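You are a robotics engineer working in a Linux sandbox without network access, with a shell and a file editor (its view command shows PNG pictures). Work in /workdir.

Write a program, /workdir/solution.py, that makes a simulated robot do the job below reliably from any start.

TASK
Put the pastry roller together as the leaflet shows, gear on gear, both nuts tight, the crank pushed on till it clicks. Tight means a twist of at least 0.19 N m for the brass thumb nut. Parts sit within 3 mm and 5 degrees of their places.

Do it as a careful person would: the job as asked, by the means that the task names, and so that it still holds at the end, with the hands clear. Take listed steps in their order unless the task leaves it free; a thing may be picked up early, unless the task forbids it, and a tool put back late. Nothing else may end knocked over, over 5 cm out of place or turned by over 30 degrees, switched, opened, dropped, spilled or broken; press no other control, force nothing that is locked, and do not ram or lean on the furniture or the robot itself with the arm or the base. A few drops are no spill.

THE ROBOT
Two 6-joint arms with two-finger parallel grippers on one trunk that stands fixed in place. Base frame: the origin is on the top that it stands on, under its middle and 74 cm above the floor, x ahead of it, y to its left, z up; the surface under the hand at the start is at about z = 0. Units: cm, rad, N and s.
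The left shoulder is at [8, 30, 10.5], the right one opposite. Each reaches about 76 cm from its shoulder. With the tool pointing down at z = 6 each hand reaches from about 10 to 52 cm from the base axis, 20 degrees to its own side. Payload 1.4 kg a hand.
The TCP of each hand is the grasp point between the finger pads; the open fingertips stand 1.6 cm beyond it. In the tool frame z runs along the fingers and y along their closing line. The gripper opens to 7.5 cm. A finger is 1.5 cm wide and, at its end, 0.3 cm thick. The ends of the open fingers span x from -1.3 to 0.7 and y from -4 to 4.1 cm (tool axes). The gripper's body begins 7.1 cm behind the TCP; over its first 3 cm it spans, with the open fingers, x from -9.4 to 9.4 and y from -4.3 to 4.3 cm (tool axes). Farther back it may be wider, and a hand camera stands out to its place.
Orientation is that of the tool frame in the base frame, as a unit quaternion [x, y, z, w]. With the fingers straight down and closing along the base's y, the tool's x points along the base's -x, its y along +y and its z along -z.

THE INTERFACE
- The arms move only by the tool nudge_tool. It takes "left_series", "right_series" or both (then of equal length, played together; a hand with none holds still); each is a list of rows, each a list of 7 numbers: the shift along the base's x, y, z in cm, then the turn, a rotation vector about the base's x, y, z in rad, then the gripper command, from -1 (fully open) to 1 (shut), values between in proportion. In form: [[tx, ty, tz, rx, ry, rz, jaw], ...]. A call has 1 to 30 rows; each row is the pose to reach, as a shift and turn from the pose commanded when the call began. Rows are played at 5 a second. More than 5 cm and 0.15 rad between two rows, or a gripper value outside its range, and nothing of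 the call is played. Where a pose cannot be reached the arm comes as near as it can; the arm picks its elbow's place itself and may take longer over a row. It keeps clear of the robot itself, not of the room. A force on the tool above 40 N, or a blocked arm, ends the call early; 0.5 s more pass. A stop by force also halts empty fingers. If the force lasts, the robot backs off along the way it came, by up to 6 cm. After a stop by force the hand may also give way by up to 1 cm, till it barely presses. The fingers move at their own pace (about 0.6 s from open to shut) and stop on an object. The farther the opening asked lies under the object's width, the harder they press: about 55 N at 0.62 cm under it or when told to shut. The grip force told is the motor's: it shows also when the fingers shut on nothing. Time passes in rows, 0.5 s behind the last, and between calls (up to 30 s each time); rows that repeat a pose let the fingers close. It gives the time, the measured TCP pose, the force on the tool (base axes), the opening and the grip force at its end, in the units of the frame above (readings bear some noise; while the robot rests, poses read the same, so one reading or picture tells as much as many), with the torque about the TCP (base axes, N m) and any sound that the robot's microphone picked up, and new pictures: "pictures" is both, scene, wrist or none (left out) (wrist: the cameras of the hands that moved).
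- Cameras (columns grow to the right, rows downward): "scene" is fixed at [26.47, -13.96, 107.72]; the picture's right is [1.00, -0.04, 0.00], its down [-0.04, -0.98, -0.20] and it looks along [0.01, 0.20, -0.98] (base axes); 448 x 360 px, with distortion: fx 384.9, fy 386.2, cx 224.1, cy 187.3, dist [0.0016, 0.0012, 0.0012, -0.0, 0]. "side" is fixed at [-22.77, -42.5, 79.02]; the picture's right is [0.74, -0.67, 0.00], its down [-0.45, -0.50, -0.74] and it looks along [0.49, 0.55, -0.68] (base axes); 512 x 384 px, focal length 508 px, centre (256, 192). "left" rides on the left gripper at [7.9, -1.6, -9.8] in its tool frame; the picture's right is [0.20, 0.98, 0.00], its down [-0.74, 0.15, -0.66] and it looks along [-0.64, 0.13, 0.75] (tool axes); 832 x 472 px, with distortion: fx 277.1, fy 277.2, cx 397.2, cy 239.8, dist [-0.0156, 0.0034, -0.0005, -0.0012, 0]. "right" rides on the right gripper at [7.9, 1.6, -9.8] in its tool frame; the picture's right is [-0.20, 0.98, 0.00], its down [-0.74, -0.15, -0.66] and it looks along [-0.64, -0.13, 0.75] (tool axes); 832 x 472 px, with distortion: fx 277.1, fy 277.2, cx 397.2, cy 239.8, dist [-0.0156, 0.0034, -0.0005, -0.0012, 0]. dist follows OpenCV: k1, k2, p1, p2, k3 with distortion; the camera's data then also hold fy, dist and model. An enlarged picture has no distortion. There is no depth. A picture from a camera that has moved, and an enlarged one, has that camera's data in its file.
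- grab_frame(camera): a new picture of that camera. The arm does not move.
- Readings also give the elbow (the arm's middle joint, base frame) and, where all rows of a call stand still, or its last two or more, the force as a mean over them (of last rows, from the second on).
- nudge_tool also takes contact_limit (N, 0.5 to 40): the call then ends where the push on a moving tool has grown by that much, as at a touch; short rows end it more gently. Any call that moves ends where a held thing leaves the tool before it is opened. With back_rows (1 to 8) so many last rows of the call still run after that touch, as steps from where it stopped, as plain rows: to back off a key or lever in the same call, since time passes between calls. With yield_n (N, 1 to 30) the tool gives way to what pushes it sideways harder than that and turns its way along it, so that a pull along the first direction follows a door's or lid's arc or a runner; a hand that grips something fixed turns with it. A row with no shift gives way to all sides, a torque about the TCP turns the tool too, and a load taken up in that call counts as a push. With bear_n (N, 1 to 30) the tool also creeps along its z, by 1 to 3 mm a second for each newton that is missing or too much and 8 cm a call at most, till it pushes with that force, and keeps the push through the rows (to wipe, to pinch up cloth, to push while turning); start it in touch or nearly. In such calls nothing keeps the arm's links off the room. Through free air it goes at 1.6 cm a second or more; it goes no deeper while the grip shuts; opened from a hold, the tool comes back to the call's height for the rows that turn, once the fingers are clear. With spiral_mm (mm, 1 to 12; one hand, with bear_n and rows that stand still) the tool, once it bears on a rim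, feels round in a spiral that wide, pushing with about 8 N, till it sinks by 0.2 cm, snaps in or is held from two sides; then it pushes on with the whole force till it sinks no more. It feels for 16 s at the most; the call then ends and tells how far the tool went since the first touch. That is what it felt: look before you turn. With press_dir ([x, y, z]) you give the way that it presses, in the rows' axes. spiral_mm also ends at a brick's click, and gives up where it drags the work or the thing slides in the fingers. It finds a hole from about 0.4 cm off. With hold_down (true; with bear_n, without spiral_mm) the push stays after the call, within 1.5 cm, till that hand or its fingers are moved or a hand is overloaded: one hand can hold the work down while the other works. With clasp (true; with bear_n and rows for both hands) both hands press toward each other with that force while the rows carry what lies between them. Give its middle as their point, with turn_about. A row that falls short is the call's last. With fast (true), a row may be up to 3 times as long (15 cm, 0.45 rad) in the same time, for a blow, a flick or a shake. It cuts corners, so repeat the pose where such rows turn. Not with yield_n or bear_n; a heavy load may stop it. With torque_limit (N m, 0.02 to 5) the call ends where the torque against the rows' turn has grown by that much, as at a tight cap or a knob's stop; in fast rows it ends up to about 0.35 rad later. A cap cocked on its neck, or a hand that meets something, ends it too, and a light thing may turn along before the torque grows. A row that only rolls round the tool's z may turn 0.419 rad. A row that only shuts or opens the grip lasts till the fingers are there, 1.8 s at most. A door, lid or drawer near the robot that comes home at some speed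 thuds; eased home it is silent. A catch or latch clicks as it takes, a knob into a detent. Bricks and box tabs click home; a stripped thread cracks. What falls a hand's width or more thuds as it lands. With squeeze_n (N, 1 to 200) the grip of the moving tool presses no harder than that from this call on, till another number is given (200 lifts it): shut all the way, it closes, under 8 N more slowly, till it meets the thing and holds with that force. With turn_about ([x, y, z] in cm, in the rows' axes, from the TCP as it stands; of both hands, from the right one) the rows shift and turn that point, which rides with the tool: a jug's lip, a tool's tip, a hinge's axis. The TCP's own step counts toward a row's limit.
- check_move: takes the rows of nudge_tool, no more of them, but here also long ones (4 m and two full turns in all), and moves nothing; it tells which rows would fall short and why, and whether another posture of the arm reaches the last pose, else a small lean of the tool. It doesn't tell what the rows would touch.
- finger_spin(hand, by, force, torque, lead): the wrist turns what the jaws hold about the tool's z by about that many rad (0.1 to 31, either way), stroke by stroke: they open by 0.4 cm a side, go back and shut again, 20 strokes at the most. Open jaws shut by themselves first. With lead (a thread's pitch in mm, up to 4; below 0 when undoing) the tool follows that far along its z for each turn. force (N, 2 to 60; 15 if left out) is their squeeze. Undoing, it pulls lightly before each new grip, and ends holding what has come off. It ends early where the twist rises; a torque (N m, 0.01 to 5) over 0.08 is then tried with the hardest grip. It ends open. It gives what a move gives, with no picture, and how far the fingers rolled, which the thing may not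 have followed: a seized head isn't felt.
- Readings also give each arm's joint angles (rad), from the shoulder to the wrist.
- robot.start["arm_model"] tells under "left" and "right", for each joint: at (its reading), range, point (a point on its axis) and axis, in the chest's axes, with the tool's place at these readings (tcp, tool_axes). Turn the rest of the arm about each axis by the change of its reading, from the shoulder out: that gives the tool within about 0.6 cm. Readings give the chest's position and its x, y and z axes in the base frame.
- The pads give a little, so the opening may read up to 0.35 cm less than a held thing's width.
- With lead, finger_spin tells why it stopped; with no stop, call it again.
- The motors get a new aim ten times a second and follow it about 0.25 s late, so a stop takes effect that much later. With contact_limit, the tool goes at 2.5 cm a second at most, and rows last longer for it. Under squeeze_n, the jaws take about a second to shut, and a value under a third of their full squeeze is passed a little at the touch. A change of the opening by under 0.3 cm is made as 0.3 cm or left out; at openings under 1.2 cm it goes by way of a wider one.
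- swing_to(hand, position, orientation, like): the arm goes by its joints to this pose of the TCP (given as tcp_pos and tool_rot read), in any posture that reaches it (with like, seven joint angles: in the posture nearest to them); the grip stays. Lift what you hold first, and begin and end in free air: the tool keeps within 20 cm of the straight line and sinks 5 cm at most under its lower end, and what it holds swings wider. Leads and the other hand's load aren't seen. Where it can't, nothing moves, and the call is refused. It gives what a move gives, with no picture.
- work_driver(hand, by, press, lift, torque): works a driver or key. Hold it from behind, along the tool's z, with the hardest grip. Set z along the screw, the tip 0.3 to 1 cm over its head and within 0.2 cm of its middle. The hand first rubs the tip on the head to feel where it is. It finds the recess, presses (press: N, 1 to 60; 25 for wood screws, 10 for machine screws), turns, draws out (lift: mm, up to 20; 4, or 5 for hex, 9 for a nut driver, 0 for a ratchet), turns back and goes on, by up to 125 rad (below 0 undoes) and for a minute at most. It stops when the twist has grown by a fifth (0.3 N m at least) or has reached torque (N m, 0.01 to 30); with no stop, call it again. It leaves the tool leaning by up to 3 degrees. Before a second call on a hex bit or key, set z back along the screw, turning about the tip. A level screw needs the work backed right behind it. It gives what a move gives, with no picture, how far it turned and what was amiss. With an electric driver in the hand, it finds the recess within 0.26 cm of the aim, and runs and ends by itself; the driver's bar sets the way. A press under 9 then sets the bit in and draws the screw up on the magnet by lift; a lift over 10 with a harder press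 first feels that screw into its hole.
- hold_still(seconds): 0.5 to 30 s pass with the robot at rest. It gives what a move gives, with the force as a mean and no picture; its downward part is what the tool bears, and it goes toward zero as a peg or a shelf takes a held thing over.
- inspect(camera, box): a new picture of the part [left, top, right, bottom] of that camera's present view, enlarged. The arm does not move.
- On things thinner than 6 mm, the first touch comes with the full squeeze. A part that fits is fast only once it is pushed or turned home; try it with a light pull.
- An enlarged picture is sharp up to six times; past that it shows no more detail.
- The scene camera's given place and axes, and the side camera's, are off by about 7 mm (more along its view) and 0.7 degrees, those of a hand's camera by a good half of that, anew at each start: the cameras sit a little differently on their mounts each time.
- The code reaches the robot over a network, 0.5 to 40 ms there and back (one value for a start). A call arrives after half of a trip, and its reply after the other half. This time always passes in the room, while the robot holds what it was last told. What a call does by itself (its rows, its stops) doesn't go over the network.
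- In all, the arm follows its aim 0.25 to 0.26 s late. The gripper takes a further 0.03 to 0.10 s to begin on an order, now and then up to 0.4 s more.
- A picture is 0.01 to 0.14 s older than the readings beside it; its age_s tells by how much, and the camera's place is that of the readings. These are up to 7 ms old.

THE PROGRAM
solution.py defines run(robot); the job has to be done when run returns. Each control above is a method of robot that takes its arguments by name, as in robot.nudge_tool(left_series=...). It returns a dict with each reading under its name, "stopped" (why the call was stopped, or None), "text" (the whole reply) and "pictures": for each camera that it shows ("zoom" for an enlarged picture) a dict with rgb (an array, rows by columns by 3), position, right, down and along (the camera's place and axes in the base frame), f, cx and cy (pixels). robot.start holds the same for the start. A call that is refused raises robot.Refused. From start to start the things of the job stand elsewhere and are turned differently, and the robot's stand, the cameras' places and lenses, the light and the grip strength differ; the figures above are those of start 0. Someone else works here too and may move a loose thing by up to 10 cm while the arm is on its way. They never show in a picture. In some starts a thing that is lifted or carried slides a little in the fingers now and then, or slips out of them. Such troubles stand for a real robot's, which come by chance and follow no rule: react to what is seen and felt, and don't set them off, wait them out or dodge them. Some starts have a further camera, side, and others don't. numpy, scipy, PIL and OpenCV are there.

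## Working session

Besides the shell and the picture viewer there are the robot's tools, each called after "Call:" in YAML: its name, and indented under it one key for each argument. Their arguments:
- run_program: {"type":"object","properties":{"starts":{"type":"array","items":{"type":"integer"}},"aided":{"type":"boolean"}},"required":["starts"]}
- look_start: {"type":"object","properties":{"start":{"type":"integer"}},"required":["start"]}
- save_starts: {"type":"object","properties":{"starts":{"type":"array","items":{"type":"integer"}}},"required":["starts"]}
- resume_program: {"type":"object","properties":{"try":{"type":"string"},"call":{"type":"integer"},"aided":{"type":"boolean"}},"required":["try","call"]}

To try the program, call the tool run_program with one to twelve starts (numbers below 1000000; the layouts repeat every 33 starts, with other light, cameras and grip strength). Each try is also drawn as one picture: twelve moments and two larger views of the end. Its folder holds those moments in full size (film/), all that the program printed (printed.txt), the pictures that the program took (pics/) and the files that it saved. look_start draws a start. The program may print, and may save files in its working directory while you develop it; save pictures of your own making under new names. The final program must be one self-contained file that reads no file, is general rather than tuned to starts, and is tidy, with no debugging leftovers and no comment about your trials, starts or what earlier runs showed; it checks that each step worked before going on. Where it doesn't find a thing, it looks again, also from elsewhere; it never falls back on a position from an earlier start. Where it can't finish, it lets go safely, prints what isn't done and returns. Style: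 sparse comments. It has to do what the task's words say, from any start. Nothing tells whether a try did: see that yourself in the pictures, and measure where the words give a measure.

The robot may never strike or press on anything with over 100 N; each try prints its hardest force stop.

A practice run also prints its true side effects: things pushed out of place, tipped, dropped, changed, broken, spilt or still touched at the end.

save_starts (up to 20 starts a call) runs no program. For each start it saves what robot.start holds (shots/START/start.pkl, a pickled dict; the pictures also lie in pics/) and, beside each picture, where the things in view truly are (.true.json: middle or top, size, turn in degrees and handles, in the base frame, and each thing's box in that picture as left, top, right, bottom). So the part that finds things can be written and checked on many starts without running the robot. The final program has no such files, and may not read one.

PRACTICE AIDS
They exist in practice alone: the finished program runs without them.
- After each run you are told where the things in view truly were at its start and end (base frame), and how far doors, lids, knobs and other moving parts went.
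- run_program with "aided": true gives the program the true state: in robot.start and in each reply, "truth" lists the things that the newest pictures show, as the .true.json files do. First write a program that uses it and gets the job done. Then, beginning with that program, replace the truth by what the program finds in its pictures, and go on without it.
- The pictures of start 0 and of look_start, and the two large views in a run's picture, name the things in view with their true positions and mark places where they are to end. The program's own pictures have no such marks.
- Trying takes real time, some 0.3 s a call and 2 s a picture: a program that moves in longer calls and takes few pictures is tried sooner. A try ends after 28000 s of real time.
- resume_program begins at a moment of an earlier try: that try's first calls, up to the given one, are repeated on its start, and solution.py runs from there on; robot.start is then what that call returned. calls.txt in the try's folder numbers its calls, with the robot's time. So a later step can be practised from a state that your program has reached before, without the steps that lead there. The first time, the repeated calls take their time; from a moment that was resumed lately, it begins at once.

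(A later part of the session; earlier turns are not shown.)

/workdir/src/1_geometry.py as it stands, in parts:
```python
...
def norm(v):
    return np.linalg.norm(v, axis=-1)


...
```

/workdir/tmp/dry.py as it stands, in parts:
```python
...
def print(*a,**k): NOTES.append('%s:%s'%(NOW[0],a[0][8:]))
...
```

Call:
run_program:
  starts: [357,358,359,360,361,362,363,364,365,366,367,368]
  aided: false

```text
start 357: the program ran to its end; ended at 1231 s after 570 calls; force stops 0; side effects: none; picture: runs/051_start357/film.png
truly, at the start (base frame, cm): dough roller frame middle [27.9, -19.5, 7.8], turned -40.0 degrees; brass bearing middle [22.3, 12.2, 1.3], turned -88.0 degrees; brass bearing middle [29.0, 12.4, 1.3], turned -88.0 degrees; spacer block middle [22.5, 5.8, 2.3], turned -88.0 degrees; spacer block middle [29.3, 6.0, 2.3], turned -88.0 degrees; pressure block middle [22.7, -0.6, 1.1], turned -88.0 degrees; pressure block middle [29.5, -0.4, 1.1], turned -88.0 degrees; long-axle roller middle [29.2, -49.9, 2.3], turned 176.0 degrees; short-axle roller middle [22.3, -48.5, 2.3], turned 179.0 degrees; feed table middle [44.6, -48.4, 4.0], turned -176.0 degrees; cheek cap middle [39.7, 13.0, 1.0], turned -88.0 degrees; cheek cap middle [39.9, 7.2, 1.0], turned -88.0 degrees; crank middle [38.7, -57.8, 1.5], turned -2.0 degrees; brass thumb nut middle [36.7, 0.3, 1.2], turned -88.0 degrees; brass thumb nut middle [43.2, 0.5, 1.2], turned -88.0 degrees; cream tray middle [31.2, -50.0, 0.6], turned -92.0 degrees
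truly, at the end (base frame, cm): dough roller frame middle [26.2, -21.5, 7.8], turned -46.0 degrees; brass bearing middle [21.6, -14.0, 7.1], turned -46.0 degrees; brass bearing middle [33.5, -26.2, 7.1], turned -46.0 degrees; spacer block middle [33.5, -26.1, 9.9], turned -45.0 degrees; spacer block middle [21.6, -14.0, 9.9], turned -45.0 degrees; pressure block middle [21.6, -14.0, 12.5], turned -46.0 degrees; pressure block middle [33.5, -26.1, 12.5], turned -45.0 degrees; long-axle roller middle [28.0, -20.5, 7.4], turned -136.0 degrees; short-axle roller middle [27.2, -19.7, 11.2], turned 44.0 degrees; feed table middle [23.3, -24.3, 5.3], turned 134.0 degrees; cheek cap middle [33.5, -26.1, 13.8], turned -45.0 degrees; cheek cap middle [21.6, -14.0, 13.8], turned -45.0 degrees; crank middle [37.7, -30.0, 5.2], turned 44.0 degrees; brass thumb nut middle [23.4, -12.3, 15.1], turned -100.0 degrees; brass thumb nut middle [35.3, -24.5, 15.1], turned 165.0 degrees; cream tray middle [31.1, -50.0, 0.6], turned -92.0 degrees
The pastry roller is put together.

start 358: the program ran to its end; ended at 1634 s after 705 calls; force stops 0; side effects: none; picture: runs/051_start358/film.png
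truly, at the start (base frame, cm): dough roller frame middle [27.5, 10.0, 7.8], turned -139.0 degrees; brass bearing middle [24.0, 43.4, 1.3], turned -90.0 degrees; brass bearing middle [30.8, 43.4, 1.3], turned -90.0 degrees; spacer block middle [24.0, 37.0, 2.3], turned -90.0 degrees; spacer block middle [30.8, 37.0, 2.3], turned -90.0 degrees; pressure block middle [24.0, 30.6, 1.1], turned -90.0 degrees; pressure block middle [30.8, 30.6, 1.1], turned -90.0 degrees; long-axle roller middle [32.5, -20.5, 2.3], turned 179.0 degrees; short-axle roller middle [25.5, -19.3, 2.3], turned -179.0 degrees; feed table middle [39.9, -10.2, 4.0], turned 74.0 degrees; cheek cap middle [41.5, 43.6, 1.0], turned -90.0 degrees; cheek cap middle [41.5, 37.8, 1.0], turned -90.0 degrees; crank middle [42.2, -28.0, 1.5], turned 0.0 degrees; brass thumb nut middle [38.0, 31.0, 1.2], turned -90.0 degrees; brass thumb nut middle [44.5, 31.0, 1.2], turned -90.0 degrees; grey tray middle [34.5, 37.0, 0.6], turned -90.0 degrees
truly, at the end (base frame, cm): dough roller frame middle [21.1, 5.2, 7.8], turned 19.0 degrees; brass bearing middle [12.3, 4.3, 7.1], turned -161.0 degrees; brass bearing middle [28.4, 9.8, 7.1], turned -161.0 degrees; spacer block middle [28.4, 9.8, 9.9], turned 19.0 degrees; spacer block middle [12.4, 4.3, 9.9], turned -161.0 degrees; pressure block middle [28.4, 9.8, 12.5], turned 19.0 degrees; pressure block middle [12.3, 4.3, 12.5], turned -161.0 degrees; long-axle roller middle [20.9, 7.3, 7.4], turned -71.0 degrees; short-axle roller middle [19.9, 6.8, 11.2], turned -71.0 degrees; feed table middle [22.3, 1.3, 5.3], turned 19.0 degrees; cheek cap middle [12.4, 4.3, 13.8], turned -162.0 degrees; cheek cap middle [28.5, 9.8, 13.8], turned -161.0 degrees;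 crank middle [33.8, 11.7, 5.2], turned 110.0 degrees; brass thumb nut middle [27.7, 12.2, 15.1], turned -123.0 degrees; brass thumb nut middle [11.6, 6.7, 15.1], turned -149.0 degrees; yellow t-shirt middle [21.2, -50.0, 2.2], its own corners (two of the hem, then the upper outer ends) [[16.1, -52.3, 0.3], [21.6, -49.4, 0.2], [24.4, -56.2, 0.1], [16.8, -38.5, 0.2]], the middle of its top edge [25.7, -46.5, 0.2], 22% lying open
Mishap: the bearing is not where it was.
The pastry roller is put together.

start 359: the program ran to its end; ended at 1242 s after 540 calls; force stops 0; side effects: none; picture: runs/051_start359/film.png
truly, at the start (base frame, cm): dough roller frame middle [29.0, -18.7, 7.8], turned -40.0 degrees; brass bearing middle [24.0, 13.4, 1.3], turned -90.0 degrees; brass bearing middle [30.8, 13.4, 1.3], turned -90.0 degrees; spacer block middle [24.0, 7.0, 2.3], turned -90.0 degrees; spacer block middle [30.8, 7.0, 2.3], turned -90.0 degrees; pressure block middle [24.0, 0.6, 1.1], turned -90.0 degrees; pressure block middle [30.8, 0.6, 1.1], turned -90.0 degrees; long-axle roller middle [29.8, -49.4, 2.3], turned 168.0 degrees; short-axle roller middle [23.2, -46.8, 2.3], turned 169.0 degrees; feed table middle [40.9, -43.4, 4.2], turned 12.0 degrees; cheek cap middle [41.5, 13.6, 1.0], turned -90.0 degrees; cheek cap middle [41.5, 7.8, 1.0], turned -90.0 degrees; crank middle [37.7, -58.7, 1.5], turned -12.0 degrees; brass thumb nut middle [38.0, 1.0, 1.2], turned -90.0 degrees; brass thumb nut middle [44.5, 1.0, 1.2], turned -90.0 degrees; roller leaflet middle [60.0, -20.0, 13.3], turned -90.0 degrees
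truly, at the end (base frame, cm): dough roller frame middle [26.4, -20.3, 7.8], turned -58.0 degrees; brass bearing middle [23.5, -12.0, 7.1], turned -58.0 degrees; brass bearing middle [32.6, -26.4, 7.1], turned -58.0 degrees; spacer block middle [32.6, -26.4, 9.9], turned -58.0 degrees; spacer block middle [23.5, -12.0, 9.9], turned -58.0 degrees; pressure block middle [32.5, -26.4, 12.5], turned -58.0 degrees; pressure block middle [23.5, -12.0, 12.5], turned -58.0 degrees; long-axle roller middle [28.3, -19.7, 7.4], turned -148.0 degrees; short-axle roller middle [27.8, -18.8, 11.2], turned 32.0 degrees; feed table middle [23.0, -22.4, 5.3], turned 122.0 degrees; cheek cap middle [32.6, -26.4, 13.8], turned -58.0 degrees; cheek cap middle [23.5, -12.0, 13.8], turned -57.0 degrees; crank middle [35.8, -31.1, 5.2], turned 32.0 degrees; brass thumb nut middle [25.6, -10.7, 15.1], turned -163.0 degrees; brass thumb nut middle [34.7, -25.1, 15.1], turned -153.0 degrees; cream tray middle [31.7, -49.8, 0.6], turned -102.0 degrees
The pastry roller is put together.

start 360: the program ran to its end; ended at 1751 s after 733 calls; force stops 0; side effects: none; picture: runs/051_start360/film.png
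truly, at the start (base frame, cm): dough roller frame middle [33.3, 8.7, 7.8], turned 108.0 degrees; brass bearing middle [24.0, 43.4, 1.3], turned -90.0 degrees; brass bearing middle [30.8, 43.4, 1.3], turned -90.0 degrees; spacer block middle [24.0, 37.0, 2.3], turned -90.0 degrees; spacer block middle [30.8, 37.0, 2.3], turned -90.0 degrees; pressure block middle [24.0, 30.6, 1.1], turned -90.0 degrees; pressure block middle [30.8, 30.6, 1.1], turned -90.0 degrees; long-axle roller middle [29.3, -20.2, 2.3], turned 178.0 degrees; short-axle roller middle [22.3, -18.9, 2.3], turned 180.0 degrees; feed table middle [44.9, -18.0, 4.0], turned -164.0 degrees; cheek cap middle [41.5, 43.6, 1.0], turned -90.0 degrees; cheek cap middle [41.5, 37.8, 1.0], turned -90.0 degrees; crank middle [38.9, -27.8, 1.5], turned -1.0 degrees; brass thumb nut middle [38.0, 31.0, 1.2], turned -90.0 degrees; brass thumb nut middle [44.5, 31.0, 1.2], turned -90.0 degrees; grey tray middle [34.5, 37.0, 0.6], turned -90.0 degrees
truly, at the end (base frame, cm): dough roller frame middle [29.5, 10.5, 7.8], turned 65.0 degrees; brass bearing middle [31.2, 19.1, 7.1], turned -115.0 degrees; brass bearing middle [24.2, 3.6, 7.1], turned -115.0 degrees; spacer block middle [31.2, 19.1, 9.9], turned 66.0 degrees; spacer block middle [24.1, 3.6, 9.9], turned -114.0 degrees; pressure block middle [31.2, 19.1, 12.5], turned 66.0 degrees; pressure block middle [24.2, 3.6, 12.5], turned -115.0 degrees; long-axle roller middle [28.0, 11.8, 7.4], turned -24.0 degrees; short-axle roller middle [27.6, 11.0, 11.2], turned -25.0 degrees; feed table middle [33.2, 8.9, 5.3], turned -115.0 degrees; cheek cap middle [24.2, 3.6, 13.8], turned -114.0 degrees; cheek cap middle [31.2, 19.0, 13.8], turned -114.0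 degrees; crank middle [33.3, 24.3, 5.2], turned 156.0 degrees; brass thumb nut middle [21.9, 4.7, 15.1], turned 95.0 degrees; brass thumb nut middle [29.0, 20.1, 15.1], turned -45.0 degrees; yellow t-shirt middle [21.2, -50.0, 2.2], its own corners (two of the hem, then the upper outer ends) [[16.1, -52.3, 0.3], [21.6, -49.4, 0.2], [24.4, -56.2, 0.1], [16.8, -38.5, 0.2]], the middle of its top edge [25.7, -46.5, 0.2], 22% lying open
Mishap: the bearing slipped from the fingers.
Mishap: the spacer is not where it was.
Mishap: the nut slipped from the fingers.
The pastry roller is put together.

start 361: the program ran to its end; ended at 1512 s after 659 calls; force stops 0; side effects: none; picture: runs/051_start361/film.png
truly, at the start (base frame, cm): dough roller frame middle [31.4, 8.4, 7.8], turned 96.0 degrees; brass bearing middle [23.1, 43.6, 1.3], turned -94.0 degrees; brass bearing middle [29.8, 43.2, 1.3], turned -94.0 degrees; spacer block middle [22.7, 37.2, 2.3], turned -94.0 degrees; spacer block middle [29.5, 36.8, 2.3], turned -94.0 degrees; pressure block middle [22.3, 30.8, 1.1], turned -94.0 degrees; pressure block middle [29.1, 30.4, 1.1], turned -94.0 degrees; long-axle roller middle [30.9, -19.4, 2.3], turned -177.0 degrees; short-axle roller middle [23.8, -18.6, 2.3], turned -176.0 degrees; feed table middle [40.5, -9.8, 4.2], turned 155.0 degrees; cheek cap middle [40.5, 42.7, 1.0], turned -94.0 degrees; cheek cap middle [40.2, 36.9, 1.0], turned -94.0 degrees; crank middle [41.0, -26.3, 1.5], turned 3.0 degrees; brass thumb nut middle [36.3, 30.3, 1.2], turned -94.0 degrees; brass thumb nut middle [42.7, 29.9, 1.2], turned -94.0 degrees; grey tray middle [33.1, 36.5, 0.6], turned -94.0 degrees
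truly, at the end (base frame, cm): dough roller frame middle [27.2, 10.2, 7.8], turned 70.0 degrees; brass bearing middle [28.2, 18.9, 7.1], turned -110.0 degrees; brass bearing middle [22.4, 2.8, 7.1], turned -110.0 degrees; spacer block middle [28.1, 18.9, 9.9], turned 70.0 degrees; spacer block middle [22.4, 2.8, 9.9], turned -110.0 degrees; pressure block middle [28.2, 18.8, 12.5], turned -110.0 degrees; pressure block middle [22.4, 2.9, 12.5], turned -110.0 degrees; long-axle roller middle [25.4, 11.4, 7.4], turned -20.0 degrees; short-axle roller middle [25.1, 10.3, 11.2], turned -20.0 degrees; feed table middle [30.9, 8.9, 5.3], turned -109.0 degrees; cheek cap middle [22.4, 2.8, 13.8], turned -109.0 degrees; cheek cap middle [28.2, 18.8, 13.8], turned -110.0 degrees; crank middle [30.3, 24.1, 5.2], turned -20.0 degrees; brass thumb nut middle [25.8, 19.7, 15.1], turned -56.0 degrees; brass thumb nut middle [20.0, 3.7, 15.1], turned 77.0 degrees; yellow t-shirt middle [21.1, -50.0, 2.1], its own corners (two of the hem, then the upper outer ends) [[16.0, -52.4, 0.3], [21.6, -49.4, 0.2], [24.4, -56.2, 0.1], [16.8, -38.5, 0.1]], the middle of its top edge [25.7, -46.5, 0.2], 22% lying open
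Mishap: the crank is not where it was.
The pastry roller is put together.

start 362: the program ran to its end; ended at 1710 s after 729 calls; force stops 0; side effects: none; picture: runs/051_start362/film.png
truly, at the start (base frame, cm): dough roller frame middle [33.6, 12.7, 7.8], turned 21.0 degrees; brass bearing middle [23.6, 44.6, 1.3], turned -93.0 degrees; brass bearing middle [30.4, 44.2, 1.3], turned -93.0 degrees; spacer block middle [23.2, 38.2, 2.3], turned -93.0 degrees; spacer block middle [30.0, 37.8, 2.3], turned -93.0 degrees; pressure block middle [22.8, 31.8, 1.1], turned -93.0 degrees; pressure block middle [29.6, 31.4, 1.1], turned -93.0 degrees; long-axle roller middle [31.4, -20.6, 2.3], turned 180.0 degrees; short-axle roller middle [24.4, -19.5, 2.3], turned -179.0 degrees; feed table middle [42.3, -9.6, 4.0], turned -89.0 degrees; cheek cap middle [41.0, 43.8, 1.0], turned -93.0 degrees; cheek cap middle [40.7, 38.0, 1.0], turned -93.0 degrees; crank middle [41.2, -28.0, 1.5], turned 0.0 degrees; brass thumb nut middle [36.8, 31.4, 1.2], turned -93.0 degrees; brass thumb nut middle [43.3, 31.0, 1.2], turned -93.0 degrees; grey tray middle [33.7, 37.6, 0.6], turned -93.0 degrees
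truly, at the end (base frame, cm): dough roller frame middle [26.7, 9.4, 7.8], turned 29.0 degrees; brass bearing middle [33.1, 15.3, 7.1], turned -151.0 degrees; brass bearing middle [18.2, 7.0, 7.1], turned 29.0 degrees; spacer block middle [33.1, 15.3, 9.9], turned 29.0 degrees; spacer block middle [18.2, 7.0, 9.9], turned -151.0 degrees; pressure block middle [33.1, 15.2, 12.5], turned -151.0 degrees; pressure block middle [18.2, 7.0, 12.5], turned 28.0 degrees; long-axle roller middle [26.1, 11.5, 7.4], turned -61.0 degrees; short-axle roller middle [25.2, 10.8, 11.2], turned -61.0 degrees; feed table middle [28.6, 5.9, 5.3], turned -151.0 degrees; cheek cap middle [18.3, 7.0, 13.8], turned -151.0 degrees; cheek cap middle [33.1, 15.2, 13.8], turned -151.0 degrees; crank middle [38.1, 17.9, 5.2], turned -61.0 degrees; brass thumb nut middle [17.1, 9.2, 15.1], turned 168.0 degrees; brass thumb nut middle [31.9, 17.4, 15.1], turned 177.0 degrees; yellow t-shirt middle [21.2, -50.0, 2.2], its own corners (two of the hem, then the upper outer ends) [[16.1, -52.3, 0.3], [21.6, -49.4, 0.2], [24.4, -56.2, 0.1], [16.8, -38.5, 0.2]], the middle of its top edge [25.7, -46.5, 0.2], 22% lying open
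Mishap: the bearing is not where it was.
Mishap: the long roller slipped from the fingers.
Mishap: the cap slipped from the fingers.
The pastry roller is put together.

start 363: the program ran to its end; ended at 1894 s after 806 calls; force stops 0; side effects: none; picture: runs/051_start363/film.png
truly, at the start (base frame, cm): dough roller frame middle [37.4, 11.5, 7.8], turned -179.0 degrees; brass bearing middle [24.0, 43.4, 1.3], turned -90.0 degrees; brass bearing middle [30.8, 43.4, 1.3], turned -90.0 degrees; spacer block middle [24.0, 37.0, 2.3], turned -90.0 degrees; spacer block middle [30.8, 37.0, 2.3], turned -90.0 degrees; pressure block middle [24.0, 30.6, 1.1], turned -90.0 degrees; pressure block middle [30.8, 30.6, 1.1], turned -90.0 degrees; long-axle roller middle [30.3, -18.1, 2.3], turned 172.0 degrees; short-axle roller middle [23.5, -15.9, 2.3], turned 171.0 degrees; feed table middle [41.5, -14.1, 4.2], turned -98.0 degrees; cheek cap middle [41.5, 43.6, 1.0], turned -90.0 degrees; cheek cap middle [41.5, 37.8, 1.0], turned -90.0 degrees; crank middle [38.8, -26.9, 1.5], turned -8.0 degrees; brass thumb nut middle [38.0, 31.0, 1.2], turned -90.0 degrees; brass thumb nut middle [44.5, 31.0, 1.2], turned -90.0 degrees; grey tray middle [34.5, 37.0, 0.6], turned -90.0 degrees
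truly, at the end (base frame, cm): dough roller frame middle [30.7, 11.3, 7.8], turned 65.0 degrees; brass bearing middle [32.5, 19.8, 7.1], turned -115.0 degrees; brass bearing middle [25.3, 4.3, 7.1], turned -114.0 degrees; spacer block middle [32.5, 19.8, 9.9], turned 65.0 degrees; spacer block middle [25.3, 4.3, 9.9], turned -115.0 degrees; pressure block middle [32.5, 19.8, 12.5], turned 65.0 degrees; pressure block middle [25.3, 4.3, 12.5], turned -115.0 degrees; long-axle roller middle [29.2, 12.6, 7.4], turned -25.0 degrees; short-axle roller middle [28.8, 11.7, 11.2], turned -25.0 degrees; feed table middle [34.4, 9.6, 5.3], turned -115.0 degrees; cheek cap middle [32.5, 19.8, 13.8], turned -115.0 degrees; cheek cap middle [25.4, 4.4, 13.8], turned -115.0 degrees; crank middle [34.8, 25.0, 5.2], turned 155.0 degrees; brass thumb nut middle [23.1, 5.4, 15.1], turned -85.0 degrees; brass thumb nut middle [30.2, 20.9, 15.1], turned -139.0 degrees; yellow t-shirt middle [21.2, -50.0, 2.2], its own corners (two of the hem, then the upper outer ends) [[16.1, -52.3, 0.3], [21.6, -49.4, 0.2], [24.4, -56.2, 0.1], [16.8, -38.5, 0.2]], the middle of its top edge [25.7, -46.5, 0.2], 22% lying open
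Mishap: the bearing slipped from the fingers.
Mishap: the bearing is not where it was.
Mishap: the long roller slipped from the fingers.
Mishap: the cap slipped from the fingers.
The pastry roller is put together.

start 364: the program ran to its end; ended at 1627 s after 704 calls; force stops 0; side effects: none; picture: runs/051_start364/film.png
truly, at the start (base frame, cm): dough roller frame middle [36.3, 10.4, 7.8], turned -46.0 degrees; brass bearing middle [23.3, 44.5, 1.3], turned -91.0 degrees; brass bearing middle [30.1, 44.3, 1.3], turned -91.0 degrees; spacer block middle [23.2, 38.1, 2.3], turned -91.0 degrees; spacer block middle [30.0, 37.9, 2.3], turned -91.0 degrees; pressure block middle [23.0, 31.7, 1.1], turned -91.0 degrees; pressure block middle [29.8, 31.5, 1.1], turned -91.0 degrees; long-axle roller middle [31.6, -21.5, 2.3], turned 179.0 degrees; short-axle roller middle [24.6, -20.4, 2.3], turned -179.0 degrees; feed table middle [42.0, -18.2, 4.2], turned -48.0 degrees; cheek cap middle [40.8, 44.2, 1.0], turned -91.0 degrees; cheek cap middle [40.7, 38.5, 1.0], turned -91.0 degrees; crank middle [41.4, -28.9, 1.5], turned 1.0 degrees; brass thumb nut middle [37.0, 31.7, 1.2], turned -91.0 degrees; brass thumb nut middle [43.5, 31.6, 1.2], turned -91.0 degrees; grey tray middle [33.7, 37.8, 0.6], turned -91.0 degrees
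truly, at the end (base frame, cm): dough roller frame middle [19.1, 4.0, 7.8], turned 17.0 degrees; brass bearing middle [10.3, 3.4, 7.1], turned -163.0 degrees; brass bearing middle [26.6, 8.4, 7.1], turned -163.0 degrees; spacer block middle [26.7, 8.4, 9.9], turned 17.0 degrees; spacer block middle [10.4, 3.4, 9.9], turned -163.0 degrees; pressure block middle [26.6, 8.4, 12.5], turned -162.0 degrees; pressure block middle [10.3, 3.4, 12.5], turned -163.0 degrees; long-axle roller middle [19.1, 6.0, 7.4], turned -73.0 degrees; short-axle roller middle [18.0, 5.8, 11.2], turned -73.0 degrees; feed table middle [20.3, 0.2, 5.3], turned 17.0 degrees; cheek cap middle [26.6, 8.4, 13.8], turned -163.0 degrees; cheek cap middle [10.4, 3.4, 13.8], turned -163.0 degrees; crank middle [32.1, 10.0, 5.2], turned -73.0 degrees; brass thumb nut middle [9.6, 5.8, 15.1], turned 88.0 degrees; brass thumb nut middle [25.9, 10.8, 15.1], turned -102.0 degrees; yellow t-shirt middle [21.2, -50.0, 2.2], its own corners (two of the hem, then the upper outer ends) [[16.1, -52.3, 0.3], [21.6, -49.4, 0.2], [24.4, -56.2, 0.1], [16.8, -38.5, 0.2]], the middle of its top edge [25.7, -46.5, 0.2], 22% lying open
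Mishap: the short roller slipped from the fingers.
The pastry roller is put together.

start 365: the program ran to its end; ended at 1266 s after 575 calls; force stops 0; side effects: none; picture: runs/051_start365/film.png
truly, at the start (base frame, cm): dough roller frame middle [28.1, 9.4, 7.8], turned 47.0 degrees; brass bearing middle [23.8, 42.5, 1.3], turned -90.0 degrees; brass bearing middle [30.6, 42.5, 1.3], turned -90.0 degrees; spacer block middle [23.8, 36.1, 2.3], turned -90.0 degrees; spacer block middle [30.6, 36.1, 2.3], turned -90.0 degrees; pressure block middle [23.8, 29.7, 1.1], turned -90.0 degrees; pressure block middle [30.6, 29.7, 1.1], turned -90.0 degrees; long-axle roller middle [31.6, -21.9, 2.3], turned -179.0 degrees; short-axle roller middle [24.6, -21.0, 2.3], turned -177.0 degrees; feed table middle [42.7, -16.8, 4.2], turned -59.0 degrees; cheek cap middle [41.3, 42.7, 1.0], turned -90.0 degrees; cheek cap middle [41.3, 36.9, 1.0], turned -90.0 degrees; crank middle [41.7, -29.0, 1.5], turned 3.0 degrees; brass thumb nut middle [37.8, 30.1, 1.2], turned -90.0 degrees; brass thumb nut middle [44.3, 30.1, 1.2], turned -90.0 degrees; grey tray middle [34.3, 36.1, 0.6], turned -90.0 degrees
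truly, at the end (base frame, cm): dough roller frame middle [28.1, 9.4, 7.8], turned 47.0 degrees; brass bearing middle [20.8, 4.5, 7.1], turned -133.0 degrees; brass bearing middle [32.4, 17.0, 7.1], turned -132.0 degrees; spacer block middle [32.4, 17.0, 9.9], turned 47.0 degrees; spacer block middle [20.8, 4.4, 9.9], turned -133.0 degrees; pressure block middle [32.4, 17.1, 12.5], turned 47.0 degrees; pressure block middle [20.8, 4.5, 12.5], turned -133.0 degrees; long-axle roller middle [27.0, 11.1, 7.4], turned -43.0 degrees; short-axle roller middle [26.2, 10.2, 11.2], turned -43.0 degrees; feed table middle [31.0, 6.8, 5.3], turned 47.0 degrees; cheek cap middle [32.4, 16.9, 13.8], turned -132.0 degrees; cheek cap middle [20.9, 4.4, 13.8], turned -133.0 degrees; crank middle [36.1, 21.2, 5.2], turned 137.0 degrees; brass thumb nut middle [30.5, 18.7, 15.1], turned -92.0 degrees; brass thumb nut middle [19.0, 6.2, 15.1], turned -112.0 degrees; yellow t-shirt middle [21.2, -50.0, 2.2], its own corners (two of the hem, then the upper outer ends) [[16.1, -52.3, 0.3], [21.6, -49.4, 0.2], [24.4, -56.2, 0.1], [16.8, -38.5, 0.2]], the middle of its top edge [25.7, -46.5, 0.2], 22% lying open
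The pastry roller is put together.

start 366: the program ran to its end; ended at 1477 s after 661 calls; force stops 0; side effects: none; picture: runs/051_start366/film.png
truly, at the start (base frame, cm): dough roller frame middle [32.0, 10.5, 7.8], turned 144.0 degrees; brass bearing middle [24.0, 43.4, 1.3], turned -90.0 degrees; brass bearing middle [30.8, 43.4, 1.3], turned -90.0 degrees; spacer block middle [24.0, 37.0, 2.3], turned -90.0 degrees; spacer block middle [30.8, 37.0, 2.3], turned -90.0 degrees; pressure block middle [24.0, 30.6, 1.1], turned -90.0 degrees; pressure block middle [30.8, 30.6, 1.1], turned -90.0 degrees; long-axle roller middle [30.4, -21.8, 2.3], turned -173.0 degrees; short-axle roller middle [23.4, -21.5, 2.3], turned -173.0 degrees; feed table middle [40.2, -15.0, 4.2], turned -83.0 degrees; cheek cap middle [41.5, 43.6, 1.0], turned -90.0 degrees; cheek cap middle [41.5, 37.8, 1.0], turned -90.0 degrees; crank middle [41.0, -28.0, 1.5], turned 7.0 degrees; brass thumb nut middle [38.0, 31.0, 1.2], turned -90.0 degrees; brass thumb nut middle [44.5, 31.0, 1.2], turned -90.0 degrees; grey tray middle [34.5, 37.0, 0.6], turned -90.0 degrees
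truly, at the end (base frame, cm): dough roller frame middle [24.9, 8.2, 7.8], turned 53.0 degrees; brass bearing middle [28.4, 16.2, 7.1], turned -127.0 degrees; brass bearing middle [18.2, 2.6, 7.1], turned -127.0 degrees; spacer block middle [28.4, 16.2, 9.9], turned 53.0 degrees; spacer block middle [18.1, 2.6, 9.9], turned -127.0 degrees; pressure block middle [28.4, 16.2, 12.5], turned -127.0 degrees; pressure block middle [18.2, 2.6, 12.5], turned -127.0 degrees; long-axle roller middle [23.6, 9.8, 7.4], turned -37.0 degrees; short-axle roller middle [22.9, 9.0, 11.2], turned -37.0 degrees; feed table middle [28.1, 5.8, 5.3], turned -127.0 degrees; cheek cap middle [28.4, 16.2, 13.8], turned -127.0 degrees; cheek cap middle [18.2, 2.6, 13.8], turned -127.0 degrees; crank middle [31.8, 20.7, 5.2], turned -39.0 degrees; brass thumb nut middle [16.2, 4.1, 15.1], turned 161.0 degrees; brass thumb nut middle [26.4, 17.7, 15.1], turned 138.0 degrees; yellow t-shirt middle [21.2, -50.0, 2.2], its own corners (two of the hem, then the upper outer ends) [[16.1, -52.3, 0.3], [21.6, -49.4, 0.2], [24.4, -56.2, 0.1], [16.8, -38.5, 0.2]], the middle of its top edge [25.7, -46.5, 0.2], 22% lying open
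The pastry roller is put together.

start 367: the program ran to its end; ended at 1948 s after 812 calls; force stops 0; side effects: none; picture: runs/051_start367/film.png
truly, at the start (base frame, cm): dough roller frame middle [25.6, 9.0, 7.8], turned -123.0 degrees; brass bearing middle [22.8, 42.5, 1.3], turned -90.0 degrees; brass bearing middle [29.6, 42.4, 1.3], turned -90.0 degrees; spacer block middle [22.8, 36.1, 2.3], turned -90.0 degrees; spacer block middle [29.6, 36.0, 2.3], turned -90.0 degrees; pressure block middle [22.7, 29.7, 1.1], turned -90.0 degrees; pressure block middle [29.5, 29.6, 1.1], turned -90.0 degrees; long-axle roller middle [29.6, -19.7, 2.3], turned 177.0 degrees; short-axle roller middle [22.6, -18.3, 2.3], turned 179.0 degrees; feed table middle [39.3, -15.5, 4.2], turned -81.0 degrees; cheek cap middle [40.3, 42.5, 1.0], turned -90.0 degrees; cheek cap middle [40.3, 36.7, 1.0], turned -90.0 degrees; crank middle [39.0, -27.5, 1.5], turned -2.0 degrees; brass thumb nut middle [36.7, 30.0, 1.2], turned -90.0 degrees; brass thumb nut middle [43.2, 29.9, 1.2], turned -90.0 degrees; grey tray middle [33.3, 36.0, 0.6], turned -90.0 degrees
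truly, at the end (base frame, cm): dough roller frame middle [27.5, 10.3, 7.8], turned 32.0 degrees; brass bearing middle [33.7, 16.5, 7.1], turned -148.0 degrees; brass bearing middle [19.2, 7.5, 7.1], turned -148.0 degrees; spacer block middle [33.7, 16.5, 9.9], turned 32.0 degrees; spacer block middle [19.2, 7.5, 9.9], turned -148.0 degrees; pressure block middle [33.7, 16.5, 12.5], turned 31.0 degrees; pressure block middle [19.2, 7.5, 12.5], turned -148.0 degrees; long-axle roller middle [26.9, 12.3, 7.4], turned -58.0 degrees; short-axle roller middle [26.1, 11.8, 11.2], turned -59.0 degrees; feed table middle [29.6, 6.9, 5.3], turned -148.0 degrees; cheek cap middle [33.7, 16.5, 13.8], turned -148.0 degrees; cheek cap middle [19.2, 7.5, 13.8], turned -148.0 degrees; crank middle [38.6, 19.3, 5.2], turned -58.0 degrees; brass thumb nut middle [17.9, 9.7, 15.1], turned -110.0 degrees; brass thumb nut middle [32.4, 18.6, 15.1], turned -58.0 degrees; yellow t-shirt middle [21.2, -50.0, 2.2], its own corners (two of the hem, then the upper outer ends) [[16.1, -52.3, 0.3], [21.6, -49.4, 0.2], [24.4, -56.2, 0.1], [16.8, -38.5, 0.2]], the middle of its top edge [25.7, -46.5, 0.2], 22% lying open
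Mishap: the bearing is not where it was.
Mishap: no hand can bring the bearing to its place.
Mishap: no hand can bring the bearing to its place.
The pastry roller is put together.

start 368: the program ran to its end; ended at 1290 s after 572 calls; force stops 0; side effects: none; picture: runs/051_start368/film.png
truly, at the start (base frame, cm): dough roller frame middle [27.8, -20.5, 7.8], turned -38.0 degrees; brass bearing middle [23.8, 14.4, 1.3], turned -92.0 degrees; brass bearing middle [30.6, 14.1, 1.3], turned -92.0 degrees; spacer block middle [23.5, 8.0, 2.3], turned -92.0 degrees; spacer block middle [30.3, 7.7, 2.3], turned -92.0 degrees; pressure block middle [23.2, 1.6, 1.1], turned -92.0 degrees; pressure block middle [30.0, 1.4, 1.1], turned -92.0 degrees; long-axle roller middle [31.4, -52.0, 2.3], turned -176.0 degrees; short-axle roller middle [24.3, -51.3, 2.3], turned -177.0 degrees; feed table middle [41.5, -45.9, 4.2], turned -86.0 degrees; cheek cap middle [41.3, 13.9, 1.0], turned -92.0 degrees; cheek cap middle [41.0, 8.1, 1.0], turned -92.0 degrees; crank middle [41.6, -58.9, 1.5], turned 4.0 degrees; brass thumb nut middle [37.2, 1.4, 1.2], turned -92.0 degrees; brass thumb nut middle [43.7, 1.2, 1.2], turned -92.0 degrees; roller leaflet middle [60.2, -19.4, 13.3], turned -90.0 degrees
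truly, at the end (base frame, cm): dough roller frame middle [26.4, -23.3, 7.8], turned -55.0 degrees; brass bearing middle [23.2, -15.1, 7.1], turned -55.0 degrees; brass bearing middle [32.9, -29.1, 7.1], turned -55.0 degrees; spacer block middle [23.2, -15.1, 9.9], turned -55.0 degrees; spacer block middle [32.9, -29.2, 9.9], turned -55.0 degrees; pressure block middle [23.2, -15.2, 12.5], turned -55.0 degrees; pressure block middle [32.9, -29.2, 12.5], turned -55.0 degrees; long-axle roller middle [28.3, -22.6, 7.4], turned -145.0 degrees; short-axle roller middle [27.7, -21.7, 11.2], turned 35.0 degrees; feed table middle [23.1, -25.6, 5.3], turned -55.0 degrees; cheek cap middle [32.9, -29.0, 13.8], turned 125.0 degrees; cheek cap middle [23.1, -15.2, 13.8], turned -54.0 degrees; crank middle [36.3, -33.7, 5.2], turned 35.0 degrees; brass thumb nut middle [25.3, -13.8, 15.1], turned 172.0 degrees; brass thumb nut middle [35.0, -27.7, 15.1], turned -169.0 degrees; cream tray middle [33.3, -51.9, 0.6], turned -86.0 degrees
The pastry roller is put together.
```

```bash
cd /workdir && cat tmp/m48.py && cmp solution.py tmp/final_candidate_4.py && echo same && ls runs | grep '^051' && wc -l solution.py
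```

```text
import numpy as np
# frame x y yaw; bearings; spacers; pressure; long; short; table; caps; crank; nuts (from the run's reply)
D={345:"27.2 -22 -55 23.9 -13.8 33.8 -27.7 33.8 -27.8 23.9 -13.8 33.8 -27.7 23.9 -13.8 29.2 -21.3 28.5 -20.2 24 -24.2 33.8 -27.7 23.9 -13.8 37.2 -32.2 26 -12.4 35.8 -26.3",
346:"21.3 5.8 24 12.7 4.1 28.2 11.1 28.2 11.1 12.7 4.1 28.2 11.1 12.7 4.1 21 7.8 19.9 7.4 23 2.3 12.7 4.1 28.2 11.1 33.2 13.7 27.2 13.5 11.7 6.4",
347:"25.9 9.3 36 17.8 5.9 31.6 15.8 31.6 15.8 17.8 5.9 31.6 15.8 17.8 5.9 25.2 11.2 24.2 10.4 28.2 6 31.6 15.8 17.8 5.9 36.1 19.3 30.2 17.9 16.4 8",
348:"32.9 -21 123 26.6 -15 35.9 -29.3 36 -29.2 26.6 -15 36 -29.2 26.5 -15 31 -21.6 31.7 -22.6 36.2 -18.8 26.6 -15.1 36 -29.2 23.5 -10.3 24.5 -16.4 33.8 -30.6",
349:"28 11 31 19.6 8.3 34.3 17 34.2 17 19.6 8.3 34.2 17 19.6 8.3 27.4 13 26.4 12.3 29.9 7.5 19.6 8.3 34.2 17 39.1 19.8 33 19.2 18.3 10.5",
350:"23.4 -16.8 -28 16.7 -11 31.8 -18.9 31.9 -18.9 16.7 -11 31.8 -19 16.7 -11.1 24.8 -15.2 23.9 -14.8 21.5 -20.3 31.8 -19 16.7 -11.1 36.8 -21.6 33 -16.7 17.9 -8.9",
351:"27.7 9.8 65 22.3 2.9 29.6 18.3 29.5 18.3 22.3 3 29.6 18.3 22.3 3 26.2 11.1 25.7 10.1 31.3 8.2 29.6 18.3 22.3 2.9 31.9 23.5 20 4.1 27.3 19.4",
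352:"30.3 10.4 59 24.2 4.1 33 18.7 33 18.7 24.1 4.1 33 18.6 24.1 4.1 28.9 11.9 28.3 10.9 33.7 8.3 24.1 4.2 33 18.6 35.8 23.6 22 5.5 30.9 20",
353:"31.7 10.1 50 24.7 4.9 35.7 17.9 35.7 17.8 24.7 4.8 35.7 17.9 24.7 4.9 30.6 11.8 29.9 11 34.8 7.5 24.7 4.8 35.7 17.8 39.3 22.2 22.8 6.5 33.8 19.5",
354:"29.6 9.9 64 24 3.1 31.5 18.3 31.5 18.4 24 3.1 31.5 18.3 24 3.1 28.1 11.3 27.6 10.3 33.1 8.1 31.6 18.3 24 3.1 34 23.5 21.8 4.3 29.3 19.5",
355:"21.9 4.8 18 13.1 4.1 29.3 9.3 29.3 9.3 13.1 4.1 29.4 9.3 13.1 4.1 21.8 6.9 20.7 6.5 23.1 1 29.3 9.3 13.1 4.1 34.8 10.9 12.4 6.5 28.6 11.7",
356:"30.9 10.8 67 32.4 19.4 25.7 3.7 32.4 19.4 25.6 3.8 32.4 19.5 25.7 3.7 29.3 12.1 28.7 11 34.6 10.2 32.4 19.4 25.7 3.8 34.6 24.6 30.1 20.4 23.4 4.8"}
N='bear bear spac spac pres pres long short table cap cap crank nut nut'.split(); A=[]
for k,s in D.items():
    v=np.array(s.split(),float); z=((v[3::2]-v[0])+1j*(v[4::2]-v[1]))*np.exp(-1j*np.radians(v[2]))
    A.append([(abs(c.real) if N.count(n)>1 else c.real,c.imag) for n,c in zip(N,z)])
A=np.array(A)
for i,n in enumerate(N): print(n,A[:,i].mean(0).round(2),'max dev',np.linalg.norm(A[:,i]-A[:,i].mean(0),axis=1).max().round(2))
for k,a in zip(D,A): print(k,'table',a[8].round(2),'crank',a[11].round(2),'long',a[6].round(2))
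same
051_start357
051_start358
051_start359
051_start360
051_start361
051_start362
051_start363
051_start364
051_start365
051_start366
051_start367
051_start368
2233 solution.py
```

```bash
cd /workdir && cat > tmp/m51.py <<'EOF'
import numpy as np
D={357:"26.2 -21.5 -46 21.6 -14 33.5 -26.2 33.5 -26.1 21.6 -14 21.6 -14 33.5 -26.1 28 -20.5 27.2 -19.7 23.3 -24.3 33.5 -26.1 21.6 -14 37.7 -30 23.4 -12.3 35.3 -24.5",
358:"21.1 5.2 19 12.3 4.3 28.4 9.8 28.4 9.8 12.4 4.3 28.4 9.8 12.3 4.3 20.9 7.3 19.9 6.8 22.3 1.3 12.4 4.3 28.5 9.8 33.8 11.7 27.7 12.2 11.6 6.7",
359:"26.4 -20.3 -58 23.5 -12 32.6 -26.4 32.6 -26.4 23.5 -12 32.5 -26.4 23.5 -12 28.3 -19.7 27.8 -18.8 23 -22.4 32.6 -26.4 23.5 -12 35.8 -31.1 25.6 -10.7 34.7 -25.1",
360:"29.5 10.5 65 31.2 19.1 24.2 3.6 31.2 19.1 24.1 3.6 31.2 19.1 24.2 3.6 28 11.8 27.6 11 33.2 8.9 24.2 3.6 31.2 19 33.3 24.3 21.9 4.7 29 20.1",
361:"27.2 10.2 70 28.2 18.9 22.4 2.8 28.1 18.9 22.4 2.8 28.2 18.8 22.4 2.9 25.4 11.4 25.1 10.3 30.9 8.9 22.4 2.8 28.2 18.8 30.3 24.1 25.8 19.7 20 3.7",
362:"26.7 9.4 29 33.1 15.3 18.2 7 33.1 15.3 18.2 7 33.1 15.2 18.2 7 26.1 11.5 25.2 10.8 28.6 5.9 18.3 7 33.1 15.2 38.1 17.9 17.1 9.2 31.9 17.4",
363:"30.7 11.3 65 32.5 19.8 25.3 4.3 32.5 19.8 25.3 4.3 32.5 19.8 25.3 4.3 29.2 12.6 28.8 11.7 34.4 9.6 32.5 19.8 25.4 4.4 34.8 25 23.1 5.4 30.2 20.9",
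364:"19.1 4 17 10.3 3.4 26.6 8.4 26.7 8.4 10.4 3.4 26.6 8.4 10.3 3.4 19.1 6 18 5.8 20.3 0.2 26.6 8.4 10.4 3.4 32.1 10 9.6 5.8 25.9 10.8",
365:"28.1 9.4 47 20.8 4.5 32.4 17 32.4 17 20.8 4.4 32.4 17.1 20.8 4.5 27 11.1 26.2 10.2 31 6.8 32.4 16.9 20.9 4.4 36.1 21.2 30.5 18.7 19 6.2",
366:"24.9 8.2 53 28.4 16.2 18.2 2.6 28.4 16.2 18.1 2.6 28.4 16.2 18.2 2.6 23.6 9.8 22.9 9 28.1 5.8 28.4 16.2 18.2 2.6 31.8 20.7 16.2 4.1 26.4 17.7",
367:"27.5 10.3 32 33.7 16.5 19.2 7.5 33.7 16.5 19.2 7.5 33.7 16.5 19.2 7.5 26.9 12.3 26.1 11.8 29.6 6.9 33.7 16.5 19.2 7.5 38.6 19.3 17.9 9.7 32.4 18.6",
368:"26.4 -23.3 -55 23.2 -15.1 32.9 -29.1 23.2 -15.1 32.9 -29.2 23.2 -15.2 32.9 -29.2 28.3 -22.6 27.7 -21.7 23.1 -25.6 32.9 -29 23.1 -15.2 36.3 -33.7 25.3 -13.8 35 -27.7"}
N='bear bear spac spac pres pres long short table cap cap crank nut nut'.split(); A=[]
E=dict(bear=(8.5,2),spac=(8.5,2),pres=(8.5,2),cap=(8.5,2),long=(.55,2),short=(-.6,2),table=(0,-4),crank=(14.1,2),nut=(8.5,4.5))
for k,s in D.items():
    v=np.array(s.split(),float); z=((v[3::2]-v[0])+1j*(v[4::2]-v[1]))*np.exp(-1j*np.radians(v[2]))
    A.append([(abs(c.real) if N.count(n)>1 else c.real,c.imag) for n,c in zip(N,z)])
A=np.array(A)
for i,n in enumerate(N):
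    d=np.linalg.norm(A[:,i]-E[n],axis=1)
    print(n,A[:,i].mean(0).round(2),'max off nominal',d.max().round(2),'at',list(D)[d.argmax()])
for k,a in zip(D,A): print(k,'table',a[8].round(2),'crank',a[11].round(2),'long',a[6].round(2),'short',a[7].round(2))
EOF
python3 tmp/m51.py; ls runs/051_start363; for d in runs/051_start*; do echo "== $d"; cat $d/printed.txt | tail -8; done
```

```text
bear [8.54 2.01] max off nominal 0.13 at 357
bear [8.51 1.99] max off nominal 0.14 at 363
spac [8.48 2.03] max off nominal 0.13 at 357
spac [8.57 1.97] max off nominal 0.15 at 365
pres [8.48 2.  ] max off nominal 0.13 at 357
pres [8.54 1.98] max off nominal 0.14 at 363
long [0.52 1.99] max off nominal 0.14 at 362
short [-0.55  1.97] max off nominal 0.26 at 360
table [ 0.01 -4.  ] max off nominal 0.16 at 358
cap [8.48 1.99] max off nominal 0.13 at 357
cap [8.5  1.96] max off nominal 0.16 at 365
crank [14.14  2.07] max off nominal 0.39 at 360
nut [8.5  4.49] max off nominal 0.14 at 357
nut [8.5 4.5] max off nominal 0.08 at 361
357 table [-0.   -4.03] crank [14.1   2.37] long [0.53 1.99] short [-0.6   1.97]
358 table [-0.14 -4.08] crank [14.12  2.01] long [0.49 2.05] short [-0.61  1.9 ]
359 table [-0.02 -4.  ] crank [14.14  2.25] long [0.5  1.93] short [-0.53  1.98]
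360 table [ 0.11 -4.03] crank [14.11  2.39] long [0.54 1.91] short [-0.35  1.93]
361 table [ 0.04 -3.92] crank [14.12  1.84] long [0.51 2.1 ] short [-0.62  2.01]
362 table [-0.04 -3.98] crank [14.09  1.91] long [0.49 2.13] short [-0.63  1.95]
363 table [ 0.02 -4.07] crank [14.15  2.07] long [0.54 1.91] short [-0.44  1.89]
364 table [ 0.04 -3.98] crank [14.19  1.94] long [0.58 1.91] short [-0.53  2.04]
365 table [ 0.08 -3.89] crank [14.09  2.2 ] long [0.49 1.96] short [-0.71  1.94]
366 table [ 0.01 -4.  ] crank [14.14  2.01] long [0.5 2. ] short [-0.56  2.08]
367 table [-0.02 -4.  ] crank [14.18  1.75] long [0.55 2.01] short [-0.39  2.01]
368 table [-0.01 -4.02] crank [14.2   2.14] long [0.52 1.96] short [-0.56  1.98]
calls.txt
film
film.png
pics
printed.txt
solution.py
== runs/051_start357
The pastry roller is put together.
== runs/051_start358
Mishap: the bearing is not where it was.
The pastry roller is put together.
== runs/051_start359
The pastry roller is put together.
== runs/051_start360
Mishap: the bearing slipped from the fingers.
Mishap: the spacer is not where it was.
Mishap: the nut slipped from the fingers.
The pastry roller is put together.
== runs/051_start361
Mishap: the crank is not where it was.
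The pastry roller is put together.
== runs/051_start362
Mishap: the bearing is not where it was.
Mishap: the long roller slipped from the fingers.
Mishap: the cap slipped from the fingers.
The pastry roller is put together.
== runs/051_start363
Mishap: the bearing slipped from the fingers.
Mishap: the bearing is not where it was.
Mishap: the long roller slipped from the fingers.
Mishap: the cap slipped from the fingers.
The pastry roller is put together.
== runs/051_start364
Mishap: the short roller slipped from the fingers.
The pastry roller is put together.
== runs/051_start365
The pastry roller is put together.
== runs/051_start366
The pastry roller is put together.
== runs/051_start367
Mishap: the bearing is not where it was.
Mishap: no hand can bring the bearing to its place.
Mishap: no hand can bring the bearing to its place.
The pastry roller is put together.
== runs/051_start368
The pastry roller is put together.
```

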